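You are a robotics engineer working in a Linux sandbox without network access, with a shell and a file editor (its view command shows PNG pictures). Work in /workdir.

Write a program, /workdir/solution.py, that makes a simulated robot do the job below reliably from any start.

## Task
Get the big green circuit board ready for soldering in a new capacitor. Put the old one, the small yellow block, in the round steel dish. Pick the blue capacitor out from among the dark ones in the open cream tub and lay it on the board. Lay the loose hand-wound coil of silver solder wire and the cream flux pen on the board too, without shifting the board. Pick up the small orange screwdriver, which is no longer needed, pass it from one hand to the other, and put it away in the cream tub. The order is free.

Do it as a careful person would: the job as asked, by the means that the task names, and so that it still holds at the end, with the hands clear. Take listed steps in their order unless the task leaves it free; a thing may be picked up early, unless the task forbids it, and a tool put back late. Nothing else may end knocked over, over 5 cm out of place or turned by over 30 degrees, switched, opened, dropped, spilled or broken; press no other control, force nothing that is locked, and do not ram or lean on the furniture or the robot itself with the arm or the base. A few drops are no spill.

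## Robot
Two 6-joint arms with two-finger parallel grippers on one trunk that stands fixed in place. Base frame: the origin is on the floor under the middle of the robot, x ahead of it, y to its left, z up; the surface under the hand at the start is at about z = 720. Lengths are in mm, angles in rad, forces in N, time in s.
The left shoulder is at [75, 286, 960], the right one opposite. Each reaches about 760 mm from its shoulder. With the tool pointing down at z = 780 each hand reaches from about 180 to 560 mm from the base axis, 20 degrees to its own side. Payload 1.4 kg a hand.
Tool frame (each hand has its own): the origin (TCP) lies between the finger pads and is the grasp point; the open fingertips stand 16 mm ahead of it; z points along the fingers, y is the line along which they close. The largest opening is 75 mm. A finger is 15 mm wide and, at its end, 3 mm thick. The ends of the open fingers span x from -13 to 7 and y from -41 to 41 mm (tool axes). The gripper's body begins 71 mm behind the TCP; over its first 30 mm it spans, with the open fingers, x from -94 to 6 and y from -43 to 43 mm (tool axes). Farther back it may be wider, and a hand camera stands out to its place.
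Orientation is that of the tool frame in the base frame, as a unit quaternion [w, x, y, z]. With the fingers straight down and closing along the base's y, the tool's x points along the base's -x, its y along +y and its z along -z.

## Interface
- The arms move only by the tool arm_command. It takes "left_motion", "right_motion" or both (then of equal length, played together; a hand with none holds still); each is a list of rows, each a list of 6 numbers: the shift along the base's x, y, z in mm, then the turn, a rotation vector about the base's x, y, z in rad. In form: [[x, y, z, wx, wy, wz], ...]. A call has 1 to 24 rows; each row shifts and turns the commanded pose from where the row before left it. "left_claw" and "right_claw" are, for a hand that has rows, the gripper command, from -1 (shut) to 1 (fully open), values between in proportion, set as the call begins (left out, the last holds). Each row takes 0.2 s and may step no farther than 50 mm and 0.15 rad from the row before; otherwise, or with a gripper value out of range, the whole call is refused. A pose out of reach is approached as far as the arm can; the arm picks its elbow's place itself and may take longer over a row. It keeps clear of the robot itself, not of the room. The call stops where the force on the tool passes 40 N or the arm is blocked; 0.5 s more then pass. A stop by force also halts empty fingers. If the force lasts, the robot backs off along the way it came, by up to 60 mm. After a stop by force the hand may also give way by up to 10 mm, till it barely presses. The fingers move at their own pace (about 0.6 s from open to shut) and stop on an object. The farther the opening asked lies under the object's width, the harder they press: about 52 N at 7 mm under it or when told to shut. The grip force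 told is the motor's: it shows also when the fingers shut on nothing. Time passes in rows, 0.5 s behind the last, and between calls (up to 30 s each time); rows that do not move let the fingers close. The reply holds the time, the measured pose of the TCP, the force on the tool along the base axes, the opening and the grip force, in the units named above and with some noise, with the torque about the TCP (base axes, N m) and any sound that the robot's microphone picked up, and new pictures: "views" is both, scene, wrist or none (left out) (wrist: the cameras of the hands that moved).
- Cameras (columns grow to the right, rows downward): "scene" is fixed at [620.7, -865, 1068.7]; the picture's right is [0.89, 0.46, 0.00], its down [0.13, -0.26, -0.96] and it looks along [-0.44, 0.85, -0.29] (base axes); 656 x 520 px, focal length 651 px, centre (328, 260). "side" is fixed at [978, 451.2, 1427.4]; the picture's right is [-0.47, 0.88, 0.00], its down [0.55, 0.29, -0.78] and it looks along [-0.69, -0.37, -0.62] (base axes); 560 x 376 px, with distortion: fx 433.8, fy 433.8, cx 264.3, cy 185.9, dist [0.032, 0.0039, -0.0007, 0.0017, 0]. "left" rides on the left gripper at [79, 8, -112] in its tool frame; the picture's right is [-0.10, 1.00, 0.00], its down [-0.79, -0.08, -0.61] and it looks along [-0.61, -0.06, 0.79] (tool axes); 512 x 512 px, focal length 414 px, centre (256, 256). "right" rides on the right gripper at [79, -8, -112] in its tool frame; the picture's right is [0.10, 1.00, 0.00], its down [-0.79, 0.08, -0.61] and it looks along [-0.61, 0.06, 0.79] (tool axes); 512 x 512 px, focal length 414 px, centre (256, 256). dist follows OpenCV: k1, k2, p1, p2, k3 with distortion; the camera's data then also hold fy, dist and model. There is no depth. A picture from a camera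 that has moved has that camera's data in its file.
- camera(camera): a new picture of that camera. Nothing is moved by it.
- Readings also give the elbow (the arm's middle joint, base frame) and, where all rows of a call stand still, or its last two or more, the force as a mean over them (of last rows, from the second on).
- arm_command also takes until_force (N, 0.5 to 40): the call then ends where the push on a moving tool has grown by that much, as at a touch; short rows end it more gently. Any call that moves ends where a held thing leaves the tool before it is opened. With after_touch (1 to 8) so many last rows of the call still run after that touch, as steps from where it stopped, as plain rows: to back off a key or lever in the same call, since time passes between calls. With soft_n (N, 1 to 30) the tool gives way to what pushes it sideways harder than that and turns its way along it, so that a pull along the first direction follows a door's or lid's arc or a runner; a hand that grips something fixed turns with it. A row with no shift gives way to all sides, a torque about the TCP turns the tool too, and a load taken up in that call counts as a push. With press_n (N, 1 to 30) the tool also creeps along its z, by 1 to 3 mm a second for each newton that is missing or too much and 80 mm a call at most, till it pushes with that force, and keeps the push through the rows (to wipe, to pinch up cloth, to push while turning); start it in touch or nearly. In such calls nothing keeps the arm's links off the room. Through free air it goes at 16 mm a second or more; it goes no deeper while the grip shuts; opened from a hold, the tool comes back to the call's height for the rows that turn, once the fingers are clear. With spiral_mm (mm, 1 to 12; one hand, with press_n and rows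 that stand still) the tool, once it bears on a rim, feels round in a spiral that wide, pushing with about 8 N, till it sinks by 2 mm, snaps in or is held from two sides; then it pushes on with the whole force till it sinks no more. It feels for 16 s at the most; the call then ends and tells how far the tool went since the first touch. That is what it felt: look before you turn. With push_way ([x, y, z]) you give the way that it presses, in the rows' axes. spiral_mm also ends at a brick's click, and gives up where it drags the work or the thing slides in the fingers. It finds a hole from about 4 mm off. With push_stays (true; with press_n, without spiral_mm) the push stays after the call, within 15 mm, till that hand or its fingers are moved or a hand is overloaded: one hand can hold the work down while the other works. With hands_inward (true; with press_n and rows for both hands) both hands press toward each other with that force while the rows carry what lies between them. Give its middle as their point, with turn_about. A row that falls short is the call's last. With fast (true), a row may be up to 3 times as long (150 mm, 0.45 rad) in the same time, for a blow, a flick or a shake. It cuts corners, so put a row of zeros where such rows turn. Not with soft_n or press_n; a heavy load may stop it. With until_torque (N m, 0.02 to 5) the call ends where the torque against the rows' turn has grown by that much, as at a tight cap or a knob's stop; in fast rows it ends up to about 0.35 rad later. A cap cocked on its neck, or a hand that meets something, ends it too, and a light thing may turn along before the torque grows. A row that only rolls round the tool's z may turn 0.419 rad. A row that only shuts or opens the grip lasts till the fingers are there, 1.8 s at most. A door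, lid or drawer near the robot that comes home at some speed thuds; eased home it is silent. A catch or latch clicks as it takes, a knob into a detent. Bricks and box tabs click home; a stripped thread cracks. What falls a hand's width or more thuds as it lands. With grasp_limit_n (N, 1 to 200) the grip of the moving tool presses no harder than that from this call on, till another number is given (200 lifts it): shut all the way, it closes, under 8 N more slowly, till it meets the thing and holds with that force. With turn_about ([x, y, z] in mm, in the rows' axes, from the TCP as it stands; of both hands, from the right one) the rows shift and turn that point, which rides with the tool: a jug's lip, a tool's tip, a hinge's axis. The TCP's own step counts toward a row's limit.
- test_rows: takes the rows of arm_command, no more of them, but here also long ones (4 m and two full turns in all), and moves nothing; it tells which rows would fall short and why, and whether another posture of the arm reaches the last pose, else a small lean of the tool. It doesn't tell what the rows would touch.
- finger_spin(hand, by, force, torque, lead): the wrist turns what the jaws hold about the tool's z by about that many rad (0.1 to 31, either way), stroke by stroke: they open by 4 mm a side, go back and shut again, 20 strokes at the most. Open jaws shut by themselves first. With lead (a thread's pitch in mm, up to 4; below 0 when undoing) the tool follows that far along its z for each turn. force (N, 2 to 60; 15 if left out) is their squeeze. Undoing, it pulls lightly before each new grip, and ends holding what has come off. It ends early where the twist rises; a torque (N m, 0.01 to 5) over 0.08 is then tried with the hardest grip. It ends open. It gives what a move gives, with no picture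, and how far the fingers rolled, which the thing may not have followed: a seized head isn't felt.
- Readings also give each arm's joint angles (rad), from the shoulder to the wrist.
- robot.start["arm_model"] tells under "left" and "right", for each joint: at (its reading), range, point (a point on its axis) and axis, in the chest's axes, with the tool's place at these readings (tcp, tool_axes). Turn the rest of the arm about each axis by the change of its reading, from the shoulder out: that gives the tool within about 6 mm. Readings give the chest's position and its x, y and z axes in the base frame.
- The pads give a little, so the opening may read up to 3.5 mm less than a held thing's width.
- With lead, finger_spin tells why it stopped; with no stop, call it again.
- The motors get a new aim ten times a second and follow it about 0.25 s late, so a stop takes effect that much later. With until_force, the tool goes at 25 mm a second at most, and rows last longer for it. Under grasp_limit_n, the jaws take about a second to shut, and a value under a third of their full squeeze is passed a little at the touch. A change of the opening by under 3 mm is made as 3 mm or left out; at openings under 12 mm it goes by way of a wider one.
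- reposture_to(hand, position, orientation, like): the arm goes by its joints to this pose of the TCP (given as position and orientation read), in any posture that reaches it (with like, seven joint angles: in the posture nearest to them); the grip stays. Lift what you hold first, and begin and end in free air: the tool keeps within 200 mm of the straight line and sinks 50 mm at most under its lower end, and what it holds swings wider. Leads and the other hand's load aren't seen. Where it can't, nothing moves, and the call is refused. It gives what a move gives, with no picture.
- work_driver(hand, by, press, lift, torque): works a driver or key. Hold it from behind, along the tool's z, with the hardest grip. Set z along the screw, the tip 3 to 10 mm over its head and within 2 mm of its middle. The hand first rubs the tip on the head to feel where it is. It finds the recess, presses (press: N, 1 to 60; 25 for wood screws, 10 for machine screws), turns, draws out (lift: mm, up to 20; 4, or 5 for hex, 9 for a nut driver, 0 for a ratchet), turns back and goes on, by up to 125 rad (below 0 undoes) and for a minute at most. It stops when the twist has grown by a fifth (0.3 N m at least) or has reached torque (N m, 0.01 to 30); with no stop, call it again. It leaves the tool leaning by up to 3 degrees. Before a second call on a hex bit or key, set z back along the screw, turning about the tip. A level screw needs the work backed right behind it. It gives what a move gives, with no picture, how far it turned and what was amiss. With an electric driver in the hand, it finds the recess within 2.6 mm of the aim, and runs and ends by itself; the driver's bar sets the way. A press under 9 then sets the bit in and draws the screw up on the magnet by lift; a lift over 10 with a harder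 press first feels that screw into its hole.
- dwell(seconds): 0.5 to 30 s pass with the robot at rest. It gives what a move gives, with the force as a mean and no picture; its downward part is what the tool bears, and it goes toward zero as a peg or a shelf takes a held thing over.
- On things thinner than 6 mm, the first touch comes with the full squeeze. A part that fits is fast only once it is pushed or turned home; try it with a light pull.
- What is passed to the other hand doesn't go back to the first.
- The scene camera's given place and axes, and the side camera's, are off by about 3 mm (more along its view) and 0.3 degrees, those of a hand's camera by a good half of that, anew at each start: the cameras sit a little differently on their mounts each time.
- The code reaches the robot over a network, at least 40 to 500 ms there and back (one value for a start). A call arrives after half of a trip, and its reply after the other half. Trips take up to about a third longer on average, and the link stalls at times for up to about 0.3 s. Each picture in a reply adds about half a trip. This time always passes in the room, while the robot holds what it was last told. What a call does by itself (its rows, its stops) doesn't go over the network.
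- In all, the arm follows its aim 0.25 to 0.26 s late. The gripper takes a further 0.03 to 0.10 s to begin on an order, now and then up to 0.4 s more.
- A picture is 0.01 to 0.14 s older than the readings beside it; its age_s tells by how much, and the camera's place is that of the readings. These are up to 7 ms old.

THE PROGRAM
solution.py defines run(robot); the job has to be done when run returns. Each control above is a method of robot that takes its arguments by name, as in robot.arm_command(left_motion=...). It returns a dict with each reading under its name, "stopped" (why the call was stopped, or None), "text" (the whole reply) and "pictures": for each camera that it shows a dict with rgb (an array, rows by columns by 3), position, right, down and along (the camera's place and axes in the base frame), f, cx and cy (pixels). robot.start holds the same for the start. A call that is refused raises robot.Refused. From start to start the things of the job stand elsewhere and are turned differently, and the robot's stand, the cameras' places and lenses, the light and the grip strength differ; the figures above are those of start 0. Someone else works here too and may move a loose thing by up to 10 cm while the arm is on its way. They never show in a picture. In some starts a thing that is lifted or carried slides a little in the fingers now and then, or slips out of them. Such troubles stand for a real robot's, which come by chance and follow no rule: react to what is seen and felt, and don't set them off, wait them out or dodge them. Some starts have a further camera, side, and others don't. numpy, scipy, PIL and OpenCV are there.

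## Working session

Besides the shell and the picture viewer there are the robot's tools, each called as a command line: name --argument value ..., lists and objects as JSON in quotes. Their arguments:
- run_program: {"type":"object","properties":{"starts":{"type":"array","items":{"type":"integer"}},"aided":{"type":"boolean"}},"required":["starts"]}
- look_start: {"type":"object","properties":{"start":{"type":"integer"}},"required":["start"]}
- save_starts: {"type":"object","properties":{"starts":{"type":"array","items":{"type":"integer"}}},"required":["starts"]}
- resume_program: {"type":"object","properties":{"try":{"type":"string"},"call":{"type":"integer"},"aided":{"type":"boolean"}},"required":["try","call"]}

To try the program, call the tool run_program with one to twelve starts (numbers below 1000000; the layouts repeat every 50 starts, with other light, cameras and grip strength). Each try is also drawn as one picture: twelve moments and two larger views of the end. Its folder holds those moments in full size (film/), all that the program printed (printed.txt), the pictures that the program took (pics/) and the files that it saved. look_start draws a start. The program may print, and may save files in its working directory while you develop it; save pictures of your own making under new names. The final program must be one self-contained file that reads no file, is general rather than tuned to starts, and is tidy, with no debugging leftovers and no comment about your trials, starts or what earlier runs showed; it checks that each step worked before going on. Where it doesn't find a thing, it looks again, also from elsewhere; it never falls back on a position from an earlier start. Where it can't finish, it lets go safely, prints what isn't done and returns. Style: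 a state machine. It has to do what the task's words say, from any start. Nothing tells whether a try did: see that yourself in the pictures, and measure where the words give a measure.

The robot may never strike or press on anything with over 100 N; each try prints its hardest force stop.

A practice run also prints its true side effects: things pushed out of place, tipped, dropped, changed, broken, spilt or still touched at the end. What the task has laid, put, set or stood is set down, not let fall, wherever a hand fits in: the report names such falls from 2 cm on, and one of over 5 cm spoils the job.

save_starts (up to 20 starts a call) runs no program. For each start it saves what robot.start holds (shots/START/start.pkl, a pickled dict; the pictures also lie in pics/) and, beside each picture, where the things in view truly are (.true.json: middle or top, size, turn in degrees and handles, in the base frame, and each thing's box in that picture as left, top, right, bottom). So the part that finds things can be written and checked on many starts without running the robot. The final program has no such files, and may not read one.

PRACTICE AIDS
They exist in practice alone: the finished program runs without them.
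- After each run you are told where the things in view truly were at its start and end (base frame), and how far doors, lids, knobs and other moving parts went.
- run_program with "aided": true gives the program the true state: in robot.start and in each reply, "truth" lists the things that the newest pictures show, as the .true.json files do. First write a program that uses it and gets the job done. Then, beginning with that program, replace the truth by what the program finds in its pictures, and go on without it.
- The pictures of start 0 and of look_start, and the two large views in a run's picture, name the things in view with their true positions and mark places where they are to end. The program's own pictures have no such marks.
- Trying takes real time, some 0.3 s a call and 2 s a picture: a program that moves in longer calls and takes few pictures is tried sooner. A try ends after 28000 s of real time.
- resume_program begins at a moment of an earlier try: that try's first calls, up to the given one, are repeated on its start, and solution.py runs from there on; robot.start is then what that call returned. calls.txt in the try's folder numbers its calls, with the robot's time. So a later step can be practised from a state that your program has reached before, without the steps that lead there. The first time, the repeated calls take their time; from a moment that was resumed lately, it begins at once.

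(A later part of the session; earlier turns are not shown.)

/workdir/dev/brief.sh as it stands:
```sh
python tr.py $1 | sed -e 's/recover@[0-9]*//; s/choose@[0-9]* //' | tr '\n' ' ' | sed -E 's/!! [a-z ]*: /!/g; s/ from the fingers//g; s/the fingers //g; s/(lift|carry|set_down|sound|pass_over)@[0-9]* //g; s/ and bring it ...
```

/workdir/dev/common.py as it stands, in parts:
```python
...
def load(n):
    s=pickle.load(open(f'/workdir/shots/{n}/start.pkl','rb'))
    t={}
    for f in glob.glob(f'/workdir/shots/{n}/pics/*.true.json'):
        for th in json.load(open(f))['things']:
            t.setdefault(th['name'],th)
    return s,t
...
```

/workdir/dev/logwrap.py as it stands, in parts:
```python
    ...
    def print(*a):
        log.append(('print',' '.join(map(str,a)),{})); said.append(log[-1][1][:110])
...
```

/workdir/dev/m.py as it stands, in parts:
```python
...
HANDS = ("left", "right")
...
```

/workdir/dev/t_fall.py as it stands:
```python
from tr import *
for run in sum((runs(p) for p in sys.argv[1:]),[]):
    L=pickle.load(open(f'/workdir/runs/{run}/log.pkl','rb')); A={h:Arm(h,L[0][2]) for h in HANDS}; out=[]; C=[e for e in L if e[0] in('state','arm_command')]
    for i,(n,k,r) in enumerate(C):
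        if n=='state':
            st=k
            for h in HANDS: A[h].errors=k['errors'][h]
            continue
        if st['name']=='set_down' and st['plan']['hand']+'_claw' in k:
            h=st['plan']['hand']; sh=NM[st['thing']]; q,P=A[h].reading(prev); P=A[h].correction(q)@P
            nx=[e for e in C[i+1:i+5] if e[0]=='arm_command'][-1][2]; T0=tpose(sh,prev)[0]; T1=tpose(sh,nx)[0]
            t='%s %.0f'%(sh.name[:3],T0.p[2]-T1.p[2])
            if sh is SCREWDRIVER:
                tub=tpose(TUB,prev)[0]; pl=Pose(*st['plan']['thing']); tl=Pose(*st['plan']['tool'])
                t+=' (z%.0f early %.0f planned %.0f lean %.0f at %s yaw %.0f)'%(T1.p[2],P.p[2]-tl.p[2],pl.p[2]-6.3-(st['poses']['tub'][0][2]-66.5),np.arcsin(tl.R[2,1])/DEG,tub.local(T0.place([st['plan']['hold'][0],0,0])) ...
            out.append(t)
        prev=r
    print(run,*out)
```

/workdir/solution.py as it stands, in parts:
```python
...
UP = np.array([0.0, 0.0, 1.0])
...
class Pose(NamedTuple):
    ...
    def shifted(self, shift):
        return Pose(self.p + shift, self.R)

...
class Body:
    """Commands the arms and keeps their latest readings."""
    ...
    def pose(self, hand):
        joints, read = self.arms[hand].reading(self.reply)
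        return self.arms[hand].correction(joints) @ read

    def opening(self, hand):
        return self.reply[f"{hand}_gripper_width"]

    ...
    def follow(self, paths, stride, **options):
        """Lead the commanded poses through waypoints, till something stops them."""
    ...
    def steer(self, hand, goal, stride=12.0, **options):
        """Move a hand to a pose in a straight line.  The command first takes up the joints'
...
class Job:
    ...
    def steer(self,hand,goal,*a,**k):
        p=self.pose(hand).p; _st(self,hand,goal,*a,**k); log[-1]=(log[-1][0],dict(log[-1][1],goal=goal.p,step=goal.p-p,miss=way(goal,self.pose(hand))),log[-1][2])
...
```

run_program --starts '[109,110,111,112,113,114,115,116,117,118]' --aided true

```text
start 109: the program ran to its end; ended at 379 s after 193 calls; force stops 1, the hardest at 40 N; side effects: none; picture: runs/022_start109/film.png
truly, at the start (base frame, mm): yellow film capacitor middle [473.0, -344.0, 727.0], turned 80.0 degrees; steel dish middle [563.0, -170.0, 745.0], turned 35.0 degrees; blue film capacitor middle [303.0, -99.0, 752.0], turned -69.0 degrees; green circuit board middle [354.0, 239.0, 731.0], turned 170.0 degrees; hand coil of solder middle [550.0, 339.0, 728.0], turned 103.0 degrees; flux pen middle [324.0, -308.0, 728.0], turned 169.0 degrees; orange screwdriver middle [382.0, -421.0, 726.0], turned 127.0 degrees; open parts tub middle [321.0, -138.0, 755.0], turned -109.0 degrees; black one microfarad capacitor middle [363.0, -167.0, 752.0], turned -27.0 degrees; black two microfarad capacitor middle [365.0, -171.0, 733.0], turned -24.0 degrees; black one-point-five microfarad capacitor middle [290.0, -168.0, 730.0], turned -19.0 degrees; brown four microfarad capacitor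 middle [380.0, -120.0, 755.0], turned -37.0 degrees; brown five microfarad capacitor middle [375.0, -128.0, 734.0], turned -29.0 degrees; black point-three microfarad capacitor middle [332.0, -109.0, 732.0], turned -107.0 degrees; black eight microfarad capacitor middle [291.0, -101.0, 733.0], turned -109.0 degrees; black wire offcut middle [523.0, -214.0, 726.0]
truly, at the end (base frame, mm): yellow film capacitor middle [564.0, -166.0, 735.0], turned 133.0 degrees; steel dish middle [563.0, -170.0, 744.0], turned 35.0 degrees; blue film capacitor middle [359.0, 258.0, 755.0], turned 54.0 degrees; green circuit board middle [354.0, 239.0, 731.0], turned 170.0 degrees; hand coil of solder middle [392.0, 350.0, 742.0], turned 33.0 degrees; flux pen middle [337.0, 158.0, 761.0], turned -126.0 degrees; orange screwdriver middle [337.0, -145.0, 730.0], turned 62.0 degrees; open parts tub middle [321.0, -138.0, 755.0], turned -109.0 degrees; forty-seven ohm resistor middle [550.0, 543.0, 725.0], turned -82.0 degrees; black one-point-five microfarad capacitor middle [290.0, -173.0, 730.0], turned -19.0 degrees; black one microfarad capacitor middle [363.0, -167.0, 752.0], turned -26.0 degrees; black two microfarad capacitor middle [365.0, -172.0, 733.0], turned -23.0 degrees; rusty flat file middle [615.0, -394.0, 726.0], turned 164.0 degrees; board brush middle [609.0, 615.0, 728.0], turned 2.0 degrees; copper wire coil middle [646.0, 386.0, 775.0], turned -72.0 degrees; red screwdriver middle [713.0, -368.0, 736.0], turned -6.0 degrees
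truly, parts that move: long-nose pliers handle turns from 0 (shut) to 32 (open) degrees: -0 at the start, -0 to -0 on the way, -0 at the end; solder pump button slides from 0 (shut) to 3 (open) mm: -0 at the start, -0 to -0 on the way, -0 at the end
269 MB 0 []

start 110: the program ran to its end; ended at 398 s after 194 calls; force stops 0; side effects: none; picture: runs/022_start110/film.png
truly, at the start (base frame, mm): yellow film capacitor middle [424.0, -195.0, 727.0], turned 115.0 degrees; steel dish middle [546.0, -166.0, 744.0], turned 29.0 degrees; blue film capacitor middle [332.0, 43.0, 752.0], turned -41.0 degrees; green circuit board middle [378.0, 324.0, 731.0], turned -172.0 degrees; hand coil of solder middle [541.0, 397.0, 728.0], turned -75.0 degrees; flux pen middle [378.0, -303.0, 728.0], turned 150.0 degrees; orange screwdriver middle [357.0, -380.0, 726.0], turned 175.0 degrees; open parts tub middle [366.0, 16.0, 755.0], turned -82.0 degrees; black one-point-five microfarad capacitor middle [353.0, -25.0, 730.0], turned 9.0 degrees; black one microfarad capacitor middle [417.0, 10.0, 752.0], turned 1.0 degrees; black eight microfarad capacitor middle [322.0, 35.0, 733.0], turned -81.0 degrees; black two microfarad capacitor middle [421.0, 7.0, 733.0], turned 4.0 degrees; black point-three microfarad capacitor middle [362.0, 47.0, 732.0], turned -79.0 degrees; brown four microfarad capacitor middle [410.0, 59.0, 755.0], turned -9.0 degrees; brown five microfarad capacitor middle [409.0, 50.0, 734.0], turned -1.0 degrees; black wire offcut middle [523.0, -164.0, 726.0]
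truly, at the end (base frame, mm): yellow film capacitor middle [546.0, -165.0, 735.0], turned -132.0 degrees; steel dish middle [546.0, -166.0, 744.0], turned 29.0 degrees; blue film capacitor middle [377.0, 342.0, 755.0], turned 68.0 degrees; green circuit board middle [378.0, 324.0, 731.0], turned -172.0 degrees; hand coil of solder middle [356.0, 402.0, 745.0], turned -121.0 degrees; flux pen middle [380.0, 224.0, 763.0], turned -111.0 degrees; orange screwdriver middle [377.0, -46.0, 729.0], turned -168.0 degrees; open parts tub middle [367.0, 15.0, 755.0], turned -81.0 degrees; forty-seven ohm resistor middle [550.0, 593.0, 725.0], turned -82.0 degrees; copper wire coil middle [646.0, 436.0, 775.0], turned -72.0 degrees; green nine-volt battery middle [620.0, 598.0, 728.0], turned -100.0 degrees; grey wire coil middle [652.0, 388.0, 775.0], turned -63.0 degrees; rusty flat file middle [615.0, -344.0, 726.0], turned 164.0 degrees; grey cable hank middle [648.0, 414.0, 749.0], turned -73.0 degrees; board brush middle [609.0, 665.0, 728.0], turned 2.0 degrees; grey wire offcut middle [667.0, -451.0, 725.0]
truly, parts that move: solder pump button slides from 0 (shut) to 3 (open) mm: -0 at the start, -0 to -0 on the way, -0 at the end; long-nose pliers handle turns from 0 (shut) to 32 (open) degrees: -0 at the start, -0 to -0 on the way, -0 at the end; wire strippers handle turns from 0 (shut) to 32 (open) degrees: -0 at the start, -0 to -0 on the way, -0 at the end
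268 MB 0 []

start 111: the program ran to its end; ended at 500 s after 270 calls; force stops 0; side effects: none; picture: runs/022_start111/film.png
truly, at the start (base frame, mm): yellow film capacitor middle [470.0, -221.0, 727.0], turned -143.0 degrees; steel dish middle [614.0, -104.0, 747.0], turned -77.0 degrees; blue film capacitor middle [435.0, -58.0, 752.0], turned 126.0 degrees; green circuit board middle [399.0, 329.0, 731.0], turned 18.0 degrees; hand coil of solder middle [574.0, 377.0, 728.0], turned 90.0 degrees; flux pen middle [352.0, -287.0, 728.0], turned -152.0 degrees; orange screwdriver middle [489.0, -378.0, 726.0], turned -69.0 degrees; open parts tub middle [407.0, -24.0, 755.0], turned 85.0 degrees; black one microfarad capacitor middle [359.0, -7.0, 752.0], turned 168.0 degrees; black two microfarad capacitor middle [356.0, -3.0, 733.0], turned 171.0 degrees; brown four microfarad capacitor middle [355.0, -56.0, 755.0], turned 158.0 degrees; black one-point-five microfarad capacitor middle [429.0, 13.0, 730.0], turned 176.0 degrees; brown five microfarad capacitor middle [358.0, -48.0, 734.0], turned 166.0 degrees; black point-three microfarad capacitor middle [404.0, -55.0, 732.0], turned 88.0 degrees; black eight microfarad capacitor middle [446.0, -52.0, 733.0], turned 86.0 degrees; red test probe middle [580.0, 74.0, 731.0], turned -74.0 degrees
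truly, at the end (base frame, mm): yellow film capacitor middle [610.0, -107.0, 737.0], turned -132.0 degrees; steel dish middle [614.0, -104.0, 747.0], turned -77.0 degrees; blue film capacitor middle [391.0, 342.0, 757.0], turned 111.0 degrees; green circuit board middle [399.0, 329.0, 731.0], turned 18.0 degrees; hand coil of solder middle [384.0, 433.0, 759.0], turned 40.0 degrees; flux pen middle [401.0, 233.0, 747.0], turned -88.0 degrees; orange screwdriver middle [409.0, 39.0, 729.0], turned 176.0 degrees; open parts tub middle [407.0, -24.0, 755.0], turned 85.0 degrees; forty-seven ohm resistor middle [600.0, 593.0, 725.0], turned -82.0 degrees; copper wire coil middle [696.0, 436.0, 775.0], turned -72.0 degrees; rusty flat file middle [665.0, -344.0, 726.0], turned 164.0 degrees
truly, parts that move: long-nose pliers handle turns from 0 (shut) to 32 (open) degrees: -0 at the start, -0 to -0 on the way, -0 at the end; solder pump button slides from 0 (shut) to 3 (open) mm: -0 at the start, -0 to -0 on the way, -0 at the end
382 MB 2 ['coil of solder: it has shifted', 'screwdriver: it is not seen where it was laid']

start 112: the program ran to its end; ended at 388 s after 207 calls; force stops 0; side effects: none; picture: runs/022_start112/film.png
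truly, at the start (base frame, mm): yellow film capacitor middle [462.0, -360.0, 727.0], turned -165.0 degrees; steel dish middle [563.0, -230.0, 744.0], turned 74.0 degrees; blue film capacitor middle [376.0, -120.0, 752.0], turned 142.0 degrees; green circuit board middle [372.0, 201.0, 731.0], turned 0.0 degrees; hand coil of solder middle [543.0, 344.0, 728.0], turned 83.0 degrees; flux pen middle [406.0, -371.0, 728.0], turned 95.0 degrees; orange screwdriver middle [420.0, -520.0, 726.0], turned -138.0 degrees; open parts tub middle [340.0, -95.0, 755.0], turned 102.0 degrees; black one microfarad capacitor middle [289.0, -92.0, 752.0], turned -176.0 degrees; black two microfarad capacitor middle [285.0, -89.0, 733.0], turned -173.0 degrees; black one-point-five microfarad capacitor middle [351.0, -53.0, 730.0], turned -168.0 degrees; brown four microfarad capacitor middle [299.0, -141.0, 755.0], turned 174.0 degrees; brown five microfarad capacitor middle [299.0, -131.0, 734.0], turned -178.0 degrees; black point-three microfarad capacitor middle [346.0, -125.0, 732.0], turned 104.0 degrees; black eight microfarad capacitor middle [385.0, -112.0, 733.0], turned 102.0 degrees; red test probe middle [530.0, -26.0, 731.0], turned -74.0 degrees
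truly, at the end (base frame, mm): yellow film capacitor middle [561.0, -231.0, 735.0], turned -171.0 degrees; steel dish middle [563.0, -230.0, 744.0], turned 74.0 degrees; blue film capacitor middle [370.0, 216.0, 757.0], turned 87.0 degrees; green circuit board middle [372.0, 201.0, 731.0], turned 0.0 degrees; hand coil of solder middle [396.0, 292.0, 759.0], turned -7.0 degrees; flux pen middle [371.0, 105.0, 748.0], turned -94.0 degrees; orange screwdriver middle [333.0, -74.0, 729.0], turned 177.0 degrees; open parts tub middle [340.0, -95.0, 755.0], turned 102.0 degrees; forty-seven ohm resistor middle [550.0, 493.0, 725.0], turned -82.0 degrees; rusty flat file middle [615.0, -444.0, 726.0], turned 164.0 degrees; black wire offcut middle [523.0, -264.0, 726.0]; red screwdriver middle [713.0, -418.0, 736.0], turned -6.0 degrees; board brush middle [609.0, 565.0, 728.0], turned 2.0 degrees; brown four microfarad capacitor middle [299.0, -141.0, 755.0], turned 174.0 degrees; brown five microfarad capacitor middle [299.0, -131.0, 734.0], turned -178.0 degrees; grey wire offcut middle [666.0, -551.0, 725.0]
truly, parts that move: long-nose pliers handle turns from 0 (shut) to 32 (open) degrees: -0 at the start, -0 to -0 on the way, -0 at the end; solder pump button slides from 0 (shut) to 3 (open) mm: -0 at the start, -0 to -0 on the way, -0 at the end; solder pump plunger slides from 0 (shut) to 32 (open) mm: -0 at the start, -0 to -0 on the way, -0 at the end; wire strippers handle turns from 0 (shut) to 32 (open) degrees: -0 at the start, -0 to -0 on the way, -0 at the end
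270 MB 1 ['coil of solder: it has shifted']

start 113: the program ran to its end; ended at 442 s after 205 calls; force stops 0; side effects: none; picture: runs/022_start113/film.png
truly, at the start (base frame, mm): yellow film capacitor middle [357.0, -259.0, 727.0], turned -141.0 degrees; steel dish middle [501.0, -238.0, 744.0], turned 64.0 degrees; blue film capacitor middle [307.0, -154.0, 752.0], turned 129.0 degrees; green circuit board middle [324.0, 355.0, 731.0], turned -175.0 degrees; hand coil of solder middle [482.0, 335.0, 728.0], turned -86.0 degrees; flux pen middle [248.0, -304.0, 728.0], turned -34.0 degrees; orange screwdriver middle [330.0, -420.0, 726.0], turned -122.0 degrees; open parts tub middle [278.0, -122.0, 755.0], turned 89.0 degrees; brown four microfarad capacitor middle [227.0, -157.0, 755.0], turned 161.0 degrees; black one microfarad capacitor middle [229.0, -107.0, 752.0], turned 171.0 degrees; black eight microfarad capacitor middle [318.0, -148.0, 733.0], turned 89.0 degrees; black point-three microfarad capacitor middle [277.0, -153.0, 732.0], turned 91.0 degrees; brown five microfarad capacitor middle [230.0, -148.0, 734.0], turned 169.0 degrees; black one-point-five microfarad capacitor middle [298.0, -84.0, 730.0], turned 179.0 degrees; black two microfarad capacitor middle [226.0, -104.0, 733.0], turned 174.0 degrees; black wire offcut middle [473.0, -214.0, 726.0]
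truly, at the end (base frame, mm): yellow film capacitor middle [496.0, -238.0, 735.0], turned -162.0 degrees; steel dish middle [501.0, -238.0, 744.0], turned 64.0 degrees; blue film capacitor middle [323.0, 356.0, 756.0], turned -100.0 degrees; green circuit board middle [324.0, 355.0, 731.0], turned -175.0 degrees; hand coil of solder middle [334.0, 430.0, 745.0], turned -42.0 degrees; flux pen middle [346.0, 275.0, 760.0], turned 78.0 degrees; orange screwdriver middle [275.0, -101.0, 729.0], turned 156.0 degrees; open parts tub middle [280.0, -121.0, 755.0], turned 89.0 degrees; forty-seven ohm resistor middle [500.0, 543.0, 725.0], turned -82.0 degrees; green nine-volt battery middle [570.0, 548.0, 728.0], turned -100.0 degrees; rusty flat file middle [565.0, -394.0, 726.0], turned 164.0 degrees; copper wire coil middle [596.0, 386.0, 775.0], turned -72.0 degrees; board brush middle [559.0, 615.0, 728.0], turned 2.0 degrees; red screwdriver middle [663.0, -368.0, 736.0], turned -6.0 degrees; brown four microfarad capacitor middle [230.0, -157.0, 755.0], turned 162.0 degrees; grey cable hank middle [598.0, 364.0, 749.0], turned -73.0 degrees
truly, parts that move: long-nose pliers handle turns from 0 (shut) to 32 (open) degrees: -0 at the start, -0 to -0 on the way, -0 at the end; solder pump button slides from 0 (shut) to 3 (open) mm: -0 at the start, -0 to -0 on the way, -0 at the end; wire strippers handle turns from 0 (shut) to 32 (open) degrees: -0 at the start, -0 to -0 on the way, -0 at the end; crocodile clip jaw turns from 0 (shut) to 24 (open) degrees: -0 at the start, -0 to -0 on the way, -0 at the end; solder pump plunger slides from 0 (shut) to 32 (open) mm: -0 at the start, -0 to -0 on the way, -0 at the end
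270 MB 0 []

start 114: the program ran to its end; ended at 402 s after 196 calls; force stops 0; side effects: none; picture: runs/022_start114/film.png
truly, at the start (base frame, mm): yellow film capacitor middle [458.0, -226.0, 727.0], turned 25.0 degrees; steel dish middle [614.0, -204.0, 747.0], turned -77.0 degrees; blue film capacitor middle [427.0, -111.0, 752.0], turned 140.0 degrees; green circuit board middle [433.0, 234.0, 731.0], turned -3.0 degrees; hand coil of solder middle [577.0, 255.0, 728.0], turned 104.0 degrees; flux pen middle [318.0, -322.0, 728.0], turned -94.0 degrees; orange screwdriver middle [476.0, -417.0, 726.0], turned -16.0 degrees; open parts tub middle [392.0, -85.0, 755.0], turned 99.0 degrees; black one microfarad capacitor middle [341.0, -80.0, 752.0], turned -178.0 degrees; black two microfarad capacitor middle [337.0, -77.0, 733.0], turned -175.0 degrees; black one-point-five microfarad capacitor middle [405.0, -44.0, 730.0], turned -170.0 degrees; brown four microfarad capacitor middle [349.0, -129.0, 755.0], turned 172.0 degrees; brown five microfarad capacitor middle [350.0, -120.0, 734.0], turned 180.0 degrees; black point-three microfarad capacitor middle [396.0, -116.0, 732.0], turned 102.0 degrees; black eight microfarad capacitor middle [436.0, -103.0, 733.0], turned 100.0 degrees; red test probe middle [580.0, -26.0, 731.0], turned -74.0 degrees
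truly, at the end (base frame, mm): yellow film capacitor middle [612.0, -200.0, 738.0], turned 49.0 degrees; steel dish middle [614.0, -204.0, 747.0], turned -77.0 degrees; blue film capacitor middle [427.0, 246.0, 757.0], turned 155.0 degrees; green circuit board middle [433.0, 234.0, 731.0], turned -3.0 degrees; hand coil of solder middle [409.0, 315.0, 756.0], turned -179.0 degrees; flux pen middle [409.0, 139.0, 747.0], turned 78.0 degrees; orange screwdriver middle [444.0, -67.0, 742.0], turned -69.0 degrees; open parts tub middle [392.0, -85.0, 755.0], turned 99.0 degrees; forty-seven ohm resistor middle [600.0, 493.0, 725.0], turned -82.0 degrees; brown four microfarad capacitor middle [349.0, -129.0, 755.0], turned 172.0 degrees; black wire offcut middle [573.0, -264.0, 726.0]; rusty flat file middle [665.0, -444.0, 726.0], turned 164.0 degrees; board brush middle [659.0, 565.0, 728.0], turned 2.0 degrees; brown five microfarad capacitor middle [350.0, -120.0, 734.0], turned 180.0 degrees; red screwdriver middle [763.0, -418.0, 736.0], turned -6.0 degrees; black point-three microfarad capacitor middle [396.0, -116.0, 732.0], turned 102.0 degrees
truly, parts that move: solder pump button slides from 0 (shut) to 3 (open) mm: -0 at the start, -0 to -0 on the way, -0 at the end; long-nose pliers handle turns from 0 (shut) to 32 (open) degrees: -0 at the start, -0 to -0 on the way, -0 at the end; solder pump plunger slides from 0 (shut) to 32 (open) mm: -0 at the start, -0 to -0 on the way, -0 at the end
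268 MB 0 []

start 115: the program ran to its end; ended at 435 s after 217 calls; force stops 0; side effects: none; picture: runs/022_start115/film.png
truly, at the start (base frame, mm): yellow film capacitor middle [393.0, -168.0, 727.0], turned -85.0 degrees; steel dish middle [551.0, -160.0, 744.0], turned 13.0 degrees; blue film capacitor middle [356.0, -35.0, 752.0], turned 39.0 degrees; green circuit board middle [365.0, 337.0, 731.0], turned -169.0 degrees; hand coil of solder middle [543.0, 342.0, 728.0], turned -68.0 degrees; flux pen middle [280.0, -228.0, 728.0], turned 70.0 degrees; orange screwdriver middle [449.0, -299.0, 726.0], turned 79.0 degrees; open parts tub middle [388.0, -6.0, 755.0], turned -2.0 degrees; black eight microfarad capacitor middle [362.0, -46.0, 733.0], turned -1.0 degrees; brown four microfarad capacitor middle [353.0, 45.0, 755.0], turned 71.0 degrees; black point-three microfarad capacitor middle [357.0, -5.0, 732.0], turned 1.0 degrees; black one microfarad capacitor middle [403.0, 43.0, 752.0], turned 81.0 degrees; black one-point-five microfarad capacitor middle [426.0, -26.0, 730.0], turned 89.0 degrees; brown five microfarad capacitor middle [362.0, 42.0, 734.0], turned 79.0 degrees; black two microfarad capacitor middle [407.0, 46.0, 733.0], turned 84.0 degrees; black wire offcut middle [523.0, -164.0, 726.0]
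truly, at the end (base frame, mm): yellow film capacitor middle [547.0, -155.0, 735.0], turned 165.0 degrees; steel dish middle [551.0, -160.0, 744.0], turned 13.0 degrees; blue film capacitor middle [358.0, 355.0, 755.0], turned -101.0 degrees; green circuit board middle [365.0, 337.0, 731.0], turned -169.0 degrees; hand coil of solder middle [337.0, 407.0, 746.0], turned -112.0 degrees; flux pen middle [352.0, 248.0, 762.0], turned 77.0 degrees; orange screwdriver middle [409.0, -6.0, 739.0], turned 80.0 degrees; open parts tub middle [388.0, -6.0, 755.0], turned -2.0 degrees; forty-seven ohm resistor middle [550.0, 593.0, 725.0], turned -82.0 degrees; copper wire coil middle [646.0, 436.0, 775.0], turned -72.0 degrees; green nine-volt battery middle [620.0, 598.0, 728.0], turned -100.0 degrees; rusty flat file middle [615.0, -344.0, 726.0], turned 164.0 degrees; grey wire coil middle [652.0, 388.0, 775.0], turned -63.0 degrees; grey cable hank middle [648.0, 414.0, 749.0], turned -73.0 degrees; board brush middle [609.0, 665.0, 728.0], turned 2.0 degrees; red screwdriver middle [713.0, -318.0, 736.0], turned -6.0 degrees
truly, parts that move: long-nose pliers handle turns from 0 (shut) to 32 (open) degrees: -0 at the start, -0 to -0 on the way, -0 at the end; wire strippers handle turns from 0 (shut) to 32 (open) degrees: -0 at the start, -0 to -0 on the way, -0 at the end; solder pump button slides from 0 (shut) to 3 (open) mm: -0 at the start, -0 to -0 on the way, -0 at the end
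329 MB 0 []

start 116: the program ran to its end; ended at 368 s after 211 calls; force stops 0; side effects: none; picture: runs/022_start116/film.png
truly, at the start (base frame, mm): yellow film capacitor middle [441.0, -225.0, 727.0], turned -99.0 degrees; steel dish middle [564.0, -154.0, 747.0], turned -77.0 degrees; blue film capacitor middle [339.0, -63.0, 752.0], turned 36.0 degrees; green circuit board middle [325.0, 354.0, 731.0], turned -180.0 degrees; hand coil of solder middle [533.0, 320.0, 728.0], turned 71.0 degrees; flux pen middle [367.0, -224.0, 728.0], turned -117.0 degrees; orange screwdriver middle [341.0, -376.0, 726.0], turned -44.0 degrees; open parts tub middle [373.0, -35.0, 755.0], turned -5.0 degrees; brown four microfarad capacitor middle [341.0, 17.0, 755.0], turned 68.0 degrees; black eight microfarad capacitor middle [345.0, -74.0, 733.0], turned -4.0 degrees; black one microfarad capacitor middle [390.0, 13.0, 752.0], turned 78.0 degrees; black point-three microfarad capacitor middle [342.0, -32.0, 732.0], turned -2.0 degrees; brown five microfarad capacitor middle [350.0, 14.0, 734.0], turned 76.0 degrees; black one-point-five microfarad capacitor middle [410.0, -57.0, 730.0], turned 86.0 degrees; black two microfarad capacitor middle [394.0, 16.0, 733.0], turned 81.0 degrees; black wire offcut middle [523.0, -214.0, 726.0]
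truly, at the end (base frame, mm): yellow film capacitor middle [567.0, -147.0, 738.0], turned -133.0 degrees; steel dish middle [564.0, -154.0, 747.0], turned -77.0 degrees; blue film capacitor middle [320.0, 339.0, 757.0], turned 104.0 degrees; green circuit board middle [325.0, 354.0, 731.0], turned -180.0 degrees; hand coil of solder middle [343.0, 466.0, 742.0], turned 26.0 degrees; flux pen middle [342.0, 258.0, 761.0], turned -120.0 degrees; orange screwdriver middle [397.0, -28.0, 729.0], turned 69.0 degrees; open parts tub middle [373.0, -35.0, 755.0], turned -5.0 degrees; forty-seven ohm resistor middle [550.0, 543.0, 725.0], turned -82.0 degrees; green nine-volt battery middle [620.0, 548.0, 728.0], turned -100.0 degrees; rusty flat file middle [615.0, -394.0, 726.0], turned 164.0 degrees; board brush middle [609.0, 615.0, 728.0], turned 2.0 degrees; copper wire coil middle [646.0, 386.0, 775.0], turned -72.0 degrees; red screwdriver middle [713.0, -368.0, 736.0], turned -6.0 degrees; grey cable hank middle [648.0, 364.0, 749.0], turned -73.0 degrees; black wire offcut middle [523.0, -214.0, 726.0]
truly, parts that move: solder pump button slides from 0 (shut) to 3 (open) mm: -0 at the start, -0 to -0 on the way, -0 at the end; long-nose pliers handle turns from 0 (shut) to 32 (open) degrees: -0 at the start, -0 to -0 on the way, -0 at the end
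268 MB 1 ['yellow capacitor: it has shifted']

start 117: the program ran to its end; ended at 354 s after 194 calls; force stops 1, the hardest at 40 N; side effects: none; picture: runs/022_start117/film.png
truly, at the start (base frame, mm): yellow film capacitor middle [402.0, -254.0, 727.0], turned -88.0 degrees; steel dish middle [573.0, -232.0, 744.0], turned 4.0 degrees; blue film capacitor middle [363.0, -137.0, 752.0], turned 136.0 degrees; green circuit board middle [316.0, 248.0, 731.0], turned -4.0 degrees; hand coil of solder middle [543.0, 276.0, 728.0], turned -87.0 degrees; flux pen middle [275.0, -312.0, 728.0], turned -103.0 degrees; orange screwdriver middle [428.0, -382.0, 726.0], turned 83.0 degrees; open parts tub middle [330.0, -109.0, 755.0], turned 95.0 degrees; brown four microfarad capacitor middle [284.0, -150.0, 755.0], turned 168.0 degrees; black one microfarad capacitor middle [280.0, -100.0, 752.0], turned 178.0 degrees; brown five microfarad capacitor middle [285.0, -141.0, 734.0], turned 176.0 degrees; black point-three microfarad capacitor middle [332.0, -140.0, 732.0], turned 98.0 degrees; black two microfarad capacitor middle [276.0, -97.0, 733.0], turned -179.0 degrees; black one-point-five microfarad capacitor middle [346.0, -69.0, 730.0], turned -174.0 degrees; black eight microfarad capacitor middle [373.0, -130.0, 733.0], turned 96.0 degrees; red test probe middle [530.0, -26.0, 731.0], turned -74.0 degrees
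truly, at the end (base frame, mm): yellow film capacitor middle [572.0, -234.0, 735.0], turned -142.0 degrees; steel dish middle [573.0, -232.0, 744.0], turned 4.0 degrees; blue film capacitor middle [307.0, 247.0, 756.0], turned 94.0 degrees; green circuit board middle [316.0, 248.0, 731.0], turned -4.0 degrees; hand coil of solder middle [347.0, 339.0, 759.0], turned -5.0 degrees; flux pen middle [316.0, 167.0, 749.0], turned -131.0 degrees; orange screwdriver middle [323.0, -90.0, 740.0], turned 173.0 degrees; open parts tub middle [330.0, -109.0, 755.0], turned 95.0 degrees; forty-seven ohm resistor middle [550.0, 493.0, 725.0], turned -82.0 degrees; green nine-volt battery middle [620.0, 498.0, 728.0], turned -100.0 degrees; board brush middle [609.0, 565.0, 728.0], turned 2.0 degrees; rusty flat file middle [615.0, -444.0, 726.0], turned 164.0 degrees; brown four microfarad capacitor middle [284.0, -150.0, 755.0], turned 168.0 degrees; black wire offcut middle [523.0, -264.0, 726.0]; red screwdriver middle [713.0, -418.0, 736.0], turned -6.0 degrees; brown five microfarad capacitor middle [285.0, -141.0, 734.0], turned 176.0 degrees
truly, parts that move: long-nose pliers handle turns from 0 (shut) to 32 (open) degrees: -0 at the start, -0 to -0 on the way, -0 at the end; solder pump button slides from 0 (shut) to 3 (open) mm: -0 at the start, -0 to -0 on the way, -0 at the end
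269 MB 0 []

start 118: the program ran to its end; ended at 407 s after 209 calls; force stops 0; side effects: none; picture: runs/022_start118/film.png
truly, at the start (base frame, mm): yellow film capacitor middle [461.0, -311.0, 727.0], turned -138.0 degrees; steel dish middle [547.0, -174.0, 745.0], turned -109.0 degrees; blue film capacitor middle [318.0, -101.0, 752.0], turned 46.0 degrees; green circuit board middle [349.0, 306.0, 731.0], turned 12.0 degrees; hand coil of solder middle [532.0, 295.0, 728.0], turned 76.0 degrees; flux pen middle [282.0, -233.0, 728.0], turned -177.0 degrees; orange screwdriver middle [322.0, -428.0, 726.0], turned -41.0 degrees; open parts tub middle [347.0, -68.0, 755.0], turned 5.0 degrees; brown four microfarad capacitor middle [306.0, -22.0, 755.0], turned 78.0 degrees; black one microfarad capacitor middle [356.0, -18.0, 752.0], turned 88.0 degrees; brown five microfarad capacitor middle [316.0, -23.0, 734.0], turned 86.0 degrees; black two microfarad capacitor middle [359.0, -14.0, 733.0], turned 91.0 degrees; black point-three microfarad capacitor middle [316.0, -70.0, 732.0], turned 8.0 degrees; black eight microfarad capacitor middle [326.0, -111.0, 733.0], turned 6.0 degrees; black one-point-five microfarad capacitor middle [387.0, -84.0, 730.0], turned 96.0 degrees; red test probe middle [530.0, 24.0, 731.0], turned -74.0 degrees
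truly, at the end (base frame, mm): yellow film capacitor middle [547.0, -173.0, 736.0], turned -104.0 degrees; steel dish middle [547.0, -174.0, 745.0], turned -109.0 degrees; blue film capacitor middle [347.0, 309.0, 756.0], turned 93.0 degrees; green circuit board middle [349.0, 306.0, 731.0], turned 12.0 degrees; hand coil of solder middle [306.0, 392.0, 757.0], turned 169.0 degrees; flux pen middle [349.0, 211.0, 747.0], turned 123.0 degrees; orange screwdriver middle [361.0, -57.0, 739.0], turned 50.0 degrees; open parts tub middle [347.0, -68.0, 755.0], turned 5.0 degrees; forty-seven ohm resistor middle [550.0, 543.0, 725.0], turned -82.0 degrees; green nine-volt battery middle [620.0, 548.0, 728.0], turned -100.0 degrees; board brush middle [609.0, 615.0, 728.0], turned 2.0 degrees; copper wire coil middle [646.0, 386.0, 775.0], turned -72.0 degrees; rusty flat file middle [615.0, -394.0, 726.0], turned 164.0 degrees; grey cable hank middle [648.0, 364.0, 749.0], turned -73.0 degrees; grey wire coil middle [652.0, 338.0, 775.0], turned -63.0 degrees; red screwdriver middle [713.0, -368.0, 736.0], turned -6.0 degrees
truly, parts that move: long-nose pliers handle turns from 0 (shut) to 32 (open) degrees: -0 at the start, -0 to -0 on the way, -0 at the end; crocodile clip jaw turns from 0 (shut) to 24 (open) degrees: -0 at the start, -0 to -0 on the way, -0 at the end; solder pump button slides from 0 (shut) to 3 (open) mm: -0 at the start, -0 to -0 on the way, -0 at the end
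269 MB 1 ['yellow capacitor: it is no longer where it was']
```

```bash
cd /workdir/dev; sh brief.sh 022_start111; python t_fall.py '022_*'; for r in 109 117; do grep -n -i "stop" ../runs/022_start$r/calls.txt | cut -c1-200 | head -12; done; sed -n 1,60p tr.py
```

```text
survey@0 survey@21 aim:yell@42 grasp@47 check@64 aim:coil@70 !shifted find:coil@76 aim:coil@86 grasp@94 check@111 aim:blue@116 grasp@120 check@136 aim:flux@141 grasp@146 check@164 aim:scre@169 grasp@174 check@206 !not seen where it was laid find:scre@219 review@252 finish@269 

022_start109 yel 7 coi 2 blu 6 flu 2 scr 20 (z730 early 11 planned 12 lean 10 at [58.  8.] yaw -5)
022_start110 yel 6 coi 1 blu 6 flu 1 scr 10 (z729 early 1 planned 12 lean -10 at [57.  9.] yaw -89)
022_start111 yel 5 coi 10 blu 9 flu 4 scr 19 (z729 early 7 planned 12 lean 10 at [54. -6.] yaw -90)
022_start112 yel 5 coi 6 blu 9 flu 2 scr 13 (z729 early 4 planned 12 lean 10 at [  7. -52.] yaw 70)
022_start113 yel 6 coi 1 blu 8 flu 8 scr 14 (z729 early 10 planned 10 lean 0 at [  5. -48.] yaw 64)
022_start114 yel 8 coi 10 blu 8 flu 5 scr 3 (z742 early 5 planned 11 lean 10 at [ 21. -53.] yaw 10)
022_start115 yel 7 coi 5 blu 7 flu 1 scr 9 (z739 early 6 planned 14 lean 20 at [ 11. -52.] yaw 71)
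022_start116 yel 5 coi 8 blu 10 flu 5 scr 21 (z729 early 14 planned 12 lean -10 at [  2. -42.] yaw 60)
022_start117 yel 7 coi 4 blu 8 flu 0 scr 3 (z740 early 7 planned 12 lean 10 at [  9. -48.] yaw 71)
022_start118 yel 2 coi 6 blu 8 flu 3 scr 13 (z739 early 16 planned 10 lean 0 at [-23. -35.] yaw 45)
from common import *; from m import *; from t_see import N,OFF
import sys
NM={s.name:s for s in N}
def tpose(sh,r):
    for T in r.get('truth',[]):
        if T['name']==N[sh]:
            P=flat_pose(*T['centre'],T['yaw']*DEG); return Pose(P.place(OFF.get(sh,(0,0,0))),P.R),T['tilt']
    return None,None
if __name__=='__main__':
  L=loadlog(sys.argv[1]); a=int(sys.argv[2]) if len(sys.argv)>2 else 0; b=int(sys.argv[3]) if len(sys.argv)>3 else 10**6
  brief=len(sys.argv)<3
  call=0; sh=None; A={h:Arm(h,L[0][2]) for h in HANDS}; line=''
  f=lambda v,d=0:'('+' '.join('%.*f'%(d,x) for x in v)+')'
  for n,k,r in L[1:]:
    if n not in('state','print','fit'): call+=1
    if n=='state':
        sh=NM.get(k['thing'])
        for h in HANDS: A[h].errors=k['errors'][h]
    if not a<=call<=b: continue
    if n=='state':
        if brief: print(('\n' if k['name']=='choose' else '')+'%s@%d'%(k['name']+(':'+k['thing'][:4] if k['name'] in('aim','find') else ''),call),end=' ')
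        else: print('==',k['name'],k['thing'],k['plan'] and f(k['plan']['tool'][0]))
    elif n=='print': print('!!',k,end=' ' if brief else '\n')
    elif brief: continue
    elif n=='fit': print('   fit',k['thing'],k['n'],f(k['pose'][0],1),'%.0f'%(Pose(*k['pose']).yaw/DEG),'%.2f %.2f'%(k['agreement'],k['amount']))
    elif n=='arm_command':
        for h in HANDS:
            if h+'_motion' in k:
                q,P=A[h].reading(r); P=A[h].correction(q)@P; T,tilt=tpose(sh,r) if sh else (None,None)
                print(call,h[0],len(k[h+'_motion']),f(np.sum(k[h+'_motion'],0)[:3]),'uf' if 'until_force' in k else '','->',f(P.p,1),'F',f(r[h+'_wrist_force']),'w%.1f'%r[h+'_gripper_width'],(r['stopped'] or '')[:70],'T'+f(T.p) if T else '')
    elif n=='camera':
        T,tilt=tpose(sh,r) if sh else (None,None); print(call,'cam',k['camera'],'T'+f(T.p)+' %.0f t%d'%(T.yaw/DEG,tilt) if T else '')
    else: print(call,n)
```

```bash
cd /workdir/dev; python tr.py 022_start111 206 270 | grep -v '^[0-9]* [lr] ' | cut -c1-120 | head -90; python tr.py 022_start109 0 400 | grep -B3 -i "40 N\|passed" | cut -c1-200; python tr.py 022_start117 0 400 | grep -B3 -i "40 N\|passed" | cut -c1-200
```

```text
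== check screwdriver (412 29 748)
212 cam left T(409 39 729) 176 t0
   fit screwdriver 1 (413.9 36.1 752.1) -178 0.35 0.27
   fit screwdriver 1 (403.2 12.6 750.7) -86 0.10 0.09
215 cam left T(409 39 729) 176 t0
   fit screwdriver 1 (403.9 36.5 749.2) -169 0.21 0.17
   fit screwdriver 1 (461.9 3.8 754.4) -94 0.29 0.23
217 cam left T(409 39 729) 176 t0
   fit screwdriver 1 (413.5 40.4 748.0) -163 0.25 0.11
   fit screwdriver 1 (456.7 -2.7 750.9) -83 0.07 0.06
219 cam left T(409 39 729) 176 t0
   fit screwdriver 1 (406.5 38.4 750.5) 173 0.33 0.35
   fit screwdriver 1 (462.4 37.9 748.7) -1 0.35 0.33
!! screwdriver: it is not seen where it was laid
== recover screwdriver None
== choose screwdriver None
== find screwdriver None
220 cam left T(409 39 729) 176 t0
221 cam right T(409 39 729) 176 t0
222 cam scene T(409 39 729) 176 t0
223 cam side T(409 39 729) 176 t0
   fit tub 4 (402.6 -22.3 791.9) 86 0.84 1.44
226 cam left T(409 39 729) 176 t0
228 cam left T(409 39 729) 176 t0
230 cam left T(409 39 729) 176 t0
   fit screwdriver 3 (267.6 5.3 729.5) -90 0.25 0.30
   fit screwdriver 3 (242.8 -53.0 730.5) 97 0.20 0.12
   fit screwdriver 3 (239.1 -6.5 730.3) -88 0.15 0.14
   fit screwdriver 3 (693.1 -2.4 730.6) -153 0.24 0.08
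   fit screwdriver 3 (265.8 26.4 730.7) -87 0.16 0.18
   fit screwdriver 3 (620.1 -106.0 739.5) -6 0.07 0.03
   fit screwdriver 3 (611.0 -146.7 739.2) -67 0.00 0.00
   fit screwdriver 3 (462.8 -15.0 749.0) -94 0.18 0.50
   fit screwdriver 3 (458.7 -91.5 745.6) 85 0.23 0.50
   fit screwdriver 3 (461.3 -13.4 751.8) -94 0.18 0.48
   fit screwdriver 3 (455.2 -88.2 752.2) 85 0.25 0.53
233 cam left T(409 39 729) 176 t0
234 cam right T(409 39 729) 176 t0
236 cam left T(409 39 729) 176 t0
237 cam right T(409 39 729) 176 t0
239 cam left T(409 39 729) 176 t0
240 cam right T(409 39 729) 176 t0
242 cam left T(409 39 729) 176 t0
243 cam right T(409 39 729) 176 t0
245 cam left T(409 39 729) 176 t0
246 cam right T(409 39 729) 176 t0
248 cam left T(409 39 729) 176 t0
249 cam right T(409 39 729) 176 t0
251 cam left T(409 39 729) 176 t0
252 cam right T(409 39 729) 176 t0
   fit screwdriver 17 (348.2 510.4 730.5) -161 0.15 0.26
   fit screwdriver 17 (648.8 98.6 732.3) 99 0.24 1.03
   fit screwdriver 17 (192.1 279.8 730.8) 94 0.08 0.11
   fit screwdriver 17 (289.4 490.1 731.3) 18 0.36 0.30
   fit screwdriver 17 (195.1 373.1 730.4) 107 0.07 0.08
   fit screwdriver 17 (607.0 -146.7 739.2) 63 0.00 0.00
   fit screwdriver 17 (649.2 -55.5 739.2) 128 0.04 0.08
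   fit screwdriver 17 (474.0 -19.9 729.4) -94 0.15 0.88
   fit screwdriver 17 (460.8 38.5 732.0) -3 0.56 1.67
   fit screwdriver 17 (461.9 -9.4 751.5) -94 0.14 0.82
   fit screwdriver 17 (317.9 20.5 751.8) -88 0.00 0.00
   fit screwdriver 32 (460.4 34.7 729.7) -6 0.01 0.08
   fit screwdriver 17 (460.4 38.6 731.9) -3 0.55 1.65
== choose screwdriver None
== review None None
256 cam right 
   fit yellow capacitor 1 (611.2 -104.6 727.8) 41 0.79 0.42
   fit yellow capacitor 1 (614.2 -103.7 724.7) 41 0.86 0.48
   fit yellow capacitor 1 (612.2 -97.5 727.7) 133 0.68 0.48
260 cam left 
   fit coil of solder 1 (348.8 412.4 796.3) -55 0.63 0.62
   fit coil of solder 1 (347.6 412.7 794.8) -3 0.61 0.60
263 cam left 
   fit blue capacitor 1 (391.5 342.6 749.0) 111 0.99 0.98
   fit blue capacitor 1 (391.7 342.6 748.7) 111 0.99 0.98
   fit blue capacitor 1 (386.7 337.8 753.3) -159 0.63 0.40
266 cam left 
   fit flux pen 1 (398.7 234.2 744.3) -90 0.75 0.71
   fit flux pen 1 (398.7 234.2 744.3) -90 0.75 0.70
269 cam left 
   fit screwdriver 1 (460.8 36.9 732.8) -6 0.95 0.30
   fit screwdriver 1 (466.3 -19.2 731.9) -85 0.18 0.15
== finish None None
110 r 5 (2 -1 -18) uf -> (352.5 -314.8 763.5) F (2 2 -0) w43.0  T(324 -308 728)
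111 r 5 (-0 0 -15) uf -> (352.2 -314.8 749.0) F (1 -0 2) w43.0  T(324 -308 728)
112 r 5 (0 0 -17) uf -> (351.9 -315.0 735.7) F (-3 2 10) w42.8  T(324 -308 728)
113 r 2 (0 0 0)  -> (353.2 -314.7 736.0) F (-0 -0 0) w26.7 stopped in row 1 (right hand): the force on the tool passed its limit  T(324 -308 728)
112 r 6 (1 4 -19) uf -> (271.7 -311.2 762.4) F (-3 -0 3) w36.6  T(275 -312 728)
113 r 5 (1 -3 -15) uf -> (272.4 -313.7 746.3) F (-1 2 3) w36.6  T(275 -312 728)
114 r 5 (-1 2 -17) uf -> (271.4 -312.7 736.3) F (-3 -1 15) w36.6  T(275 -312 728)
115 r 2 (0 0 0)  -> (269.7 -312.6 736.8) F (-0 0 5) w15.8 stopped in row 1 (right hand): the force on the tool passed its limit  T(273 -312 728)
```

```bash
cd /workdir/dev; cat > t_stop.py <<'E'
from tr import *
for run in sum((runs(p) for p in sys.argv[1:]),[]):
    fn=f'/workdir/runs/{run}/log.pkl'
    if not os.path.exists(fn): continue
    L=pickle.load(open(fn,'rb')); out=[]; prev=None
    for n,k,r in L:
        if n=='state': st=k
        if n!='arm_command': continue
        h=[h for h in HANDS if h+'_motion' in k][0]
        if r['stopped'] and 'passed its limit' in r['stopped']:
            out.append('%s:%s %s F%s w%.0f->%.0f'%(st['name'],st['thing'][:4],'claw' if h+'_claw' in k else 'move',np.round(prev[h+'_wrist_force']),prev[h+'_gripper_width'],r[h+'_gripper_width']))
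        prev=r
    if out: print(run,*out)
E
python t_stop.py '017_*' '018_*' '019_*' '020_*' '021_*' '022_*'
cat > t_press.py <<'E'
from tr import *
import collections
D=collections.defaultdict(list)
for run in sum((runs(p) for p in sys.argv[1:]),[]):
    fn=f'/workdir/runs/{run}/log.pkl'
    if not os.path.exists(fn): continue
    L=pickle.load(open(fn,'rb')); prev=None; first=False
    for n,k,r in L:
        if n=='state': st=k; first=True
        if n!='arm_command': continue
        h=[h for h in HANDS if h+'_motion' in k][0]
        if st['name']=='grasp' and h+'_claw' in k and first:
            first=False; D[st['thing']].append('%.0f%s'%(prev[h+'_wrist_force'][2],'!' if r['stopped'] else ''))
        prev=r
for t,v in D.items(): print(t,*v)
E
python t_press.py '019_*' '020_*' '021_*' '022_*'
```

```text
017_start34 grasp:flux claw F[-4.  0. 15.] w37->18
019_start73 grasp:flux move F[-0.  1.  4.] w37->37
020_start83 grasp:flux claw F[-5. -1. 14.] w43->32
022_start109 grasp:flux claw F[-3.  2. 10.] w43->27
022_start117 grasp:flux claw F[-3. -1. 15.] w37->16
yellow capacitor 5 2 1 -0 3 7 3 2 1 3 3 2 2 2 2 2 2 2 2 2 2 2 2 3 3 2 1 2 2 2 6 2 4 3 3 2 2 2 3 1 2 -1 3 2
coil of solder 6 6 8 6 6 11 7 4 5 6 4 8 6 7 6 7 6 6 7 8 8 5 7 8 6 7 8 6 5 7 7 8 6 6 7 6 7 6 5 8 5 7 6 8 7
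blue capacitor 2 2 3 1 1 2 1 2 2 1 1 0 5 2 2 4 3 2 2 2 2 2 2 2 2 2 2 0 2 2 5 2 4 2 2 4 2 1 3 0 2 1 2 2
flux pen 14 12 10 13 9 13 8 18 11 17 12 -1 11 8 8 6 9 13 10 1 14 9 14! 15 11 16 6 10 19 10 15 6 16 4 10! 16 1 8 12 10 1 14 15! 6
screwdriver 10 5 16 7 7 14 10 8 14 14 6 9 17 6 8 8 11 7 7 17 6 10 5 8 4 9 10 6 9 12 10 5 1 9 8 7 4 6 11 8 5 14 6 10
```

```bash
cd /workdir; cat src/*.py > solution.py; cat >> solution.py <<'E'


def run(robot):
    b = Body(type('R', (), {'start': dict(robot.start, pictures={}, arm_model=robot.start.get('arm_model') or __import__('pickle').load(open('/workdir/runs/022_start109/log.pkl','rb'))[0][2]['arm_model']), 'arm_command': staticmethod(robot.arm_command)}))
    def say(t): print(t, np.round(b.pose('right').p,1), b.reply['right_wrist_force'], b.opening('right'), b.reply['stopped'])
    say('at')
    b.steer('right', b.pose('right').shifted(1.0 * UP)); say('eased')
    b.follow({'right': [b.command['right']] * 2}, 1.0, right_claw=-1); say('closed')
E
sed -n 110,116p runs/022_start109/calls.txt | cut -c1-160
```

```text
110 208.8 s arm_command
111 210.5 s arm_command
112 212.2 s arm_command
113 213.1 s arm_command
114 214.4 s arm_command
115 215.7 s arm_command
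116 217.1 s arm_command
```

resume_program --try "022_start109" --call 112

```text
start 109: the program ran to its end; ended at 215 s after 2 calls; force stops 0; side effects: flux pen is still touched; picture: runs/023_start109/film.png
truly, at the start (base frame, mm): yellow film capacitor middle [473.0, -344.0, 727.0], turned 80.0 degrees; steel dish middle [563.0, -170.0, 745.0], turned 35.0 degrees; blue film capacitor middle [303.0, -99.0, 752.0], turned -69.0 degrees; green circuit board middle [354.0, 239.0, 731.0], turned 170.0 degrees; hand coil of solder middle [550.0, 339.0, 728.0], turned 103.0 degrees; flux pen middle [324.0, -308.0, 728.0], turned 169.0 degrees; orange screwdriver middle [382.0, -421.0, 726.0], turned 127.0 degrees; open parts tub middle [321.0, -138.0, 755.0], turned -109.0 degrees; black one microfarad capacitor middle [363.0, -167.0, 752.0], turned -27.0 degrees; black two microfarad capacitor middle [365.0, -171.0, 733.0], turned -24.0 degrees; black one-point-five microfarad capacitor middle [290.0, -168.0, 730.0], turned -19.0 degrees; brown four microfarad capacitor middle [380.0, -120.0, 755.0], turned -37.0 degrees; brown five microfarad capacitor middle [375.0, -128.0, 734.0], turned -29.0 degrees; black point-three microfarad capacitor middle [332.0, -109.0, 732.0], turned -107.0 degrees; black eight microfarad capacitor middle [291.0, -101.0, 733.0], turned -109.0 degrees; black wire offcut middle [523.0, -214.0, 726.0]
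truly, at the end (base frame, mm): yellow film capacitor middle [564.0, -166.0, 735.0], turned 133.0 degrees; steel dish middle [563.0, -170.0, 744.0], turned 35.0 degrees; blue film capacitor middle [359.0, 258.0, 755.0], turned 54.0 degrees; green circuit board middle [354.0, 239.0, 731.0], turned 170.0 degrees; hand coil of solder middle [392.0, 350.0, 742.0], turned 33.0 degrees; flux pen middle [324.0, -308.0, 728.0], turned 169.0 degrees; orange screwdriver middle [382.0, -421.0, 726.0], turned 127.0 degrees; open parts tub middle [321.0, -138.0, 755.0], turned -109.0 degrees; black two microfarad capacitor middle [365.0, -171.0, 733.0], turned -24.0 degrees; black one microfarad capacitor middle [363.0, -167.0, 752.0], turned -27.0 degrees; black one-point-five microfarad capacitor middle [290.0, -168.0, 730.0], turned -19.0 degrees; brown five microfarad capacitor middle [375.0, -128.0, 734.0], turned -29.0 degrees; brown four microfarad capacitor middle [380.0, -120.0, 755.0], turned -37.0 degrees; black wire offcut middle [523.0, -214.0, 726.0]; black point-three microfarad capacitor middle [332.0, -109.0, 732.0], turned -107.0 degrees; black eight microfarad capacitor middle [291.0, -101.0, 733.0], turned -109.0 degrees
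truly, parts that move: long-nose pliers handle turns from 0 (shut) to 32 (open) degrees: -0 at the start, -0 to -0 on the way, -0 at the end; solder pump button slides from 0 (shut) to 3 (open) mm: -0 at the start, -0 to -0 on the way, -0 at the end
at [ 351.5 -313.6  735. ] [-3.2, 0.4, 10.8] 42.8 None
eased [ 351.5 -313.7  735.1] [-2.5, 0.9, 7.5] 42.8 None
closed [ 352.  -313.8  735.3] [-0.6, 0.3, 4.1] 17.4 None
```

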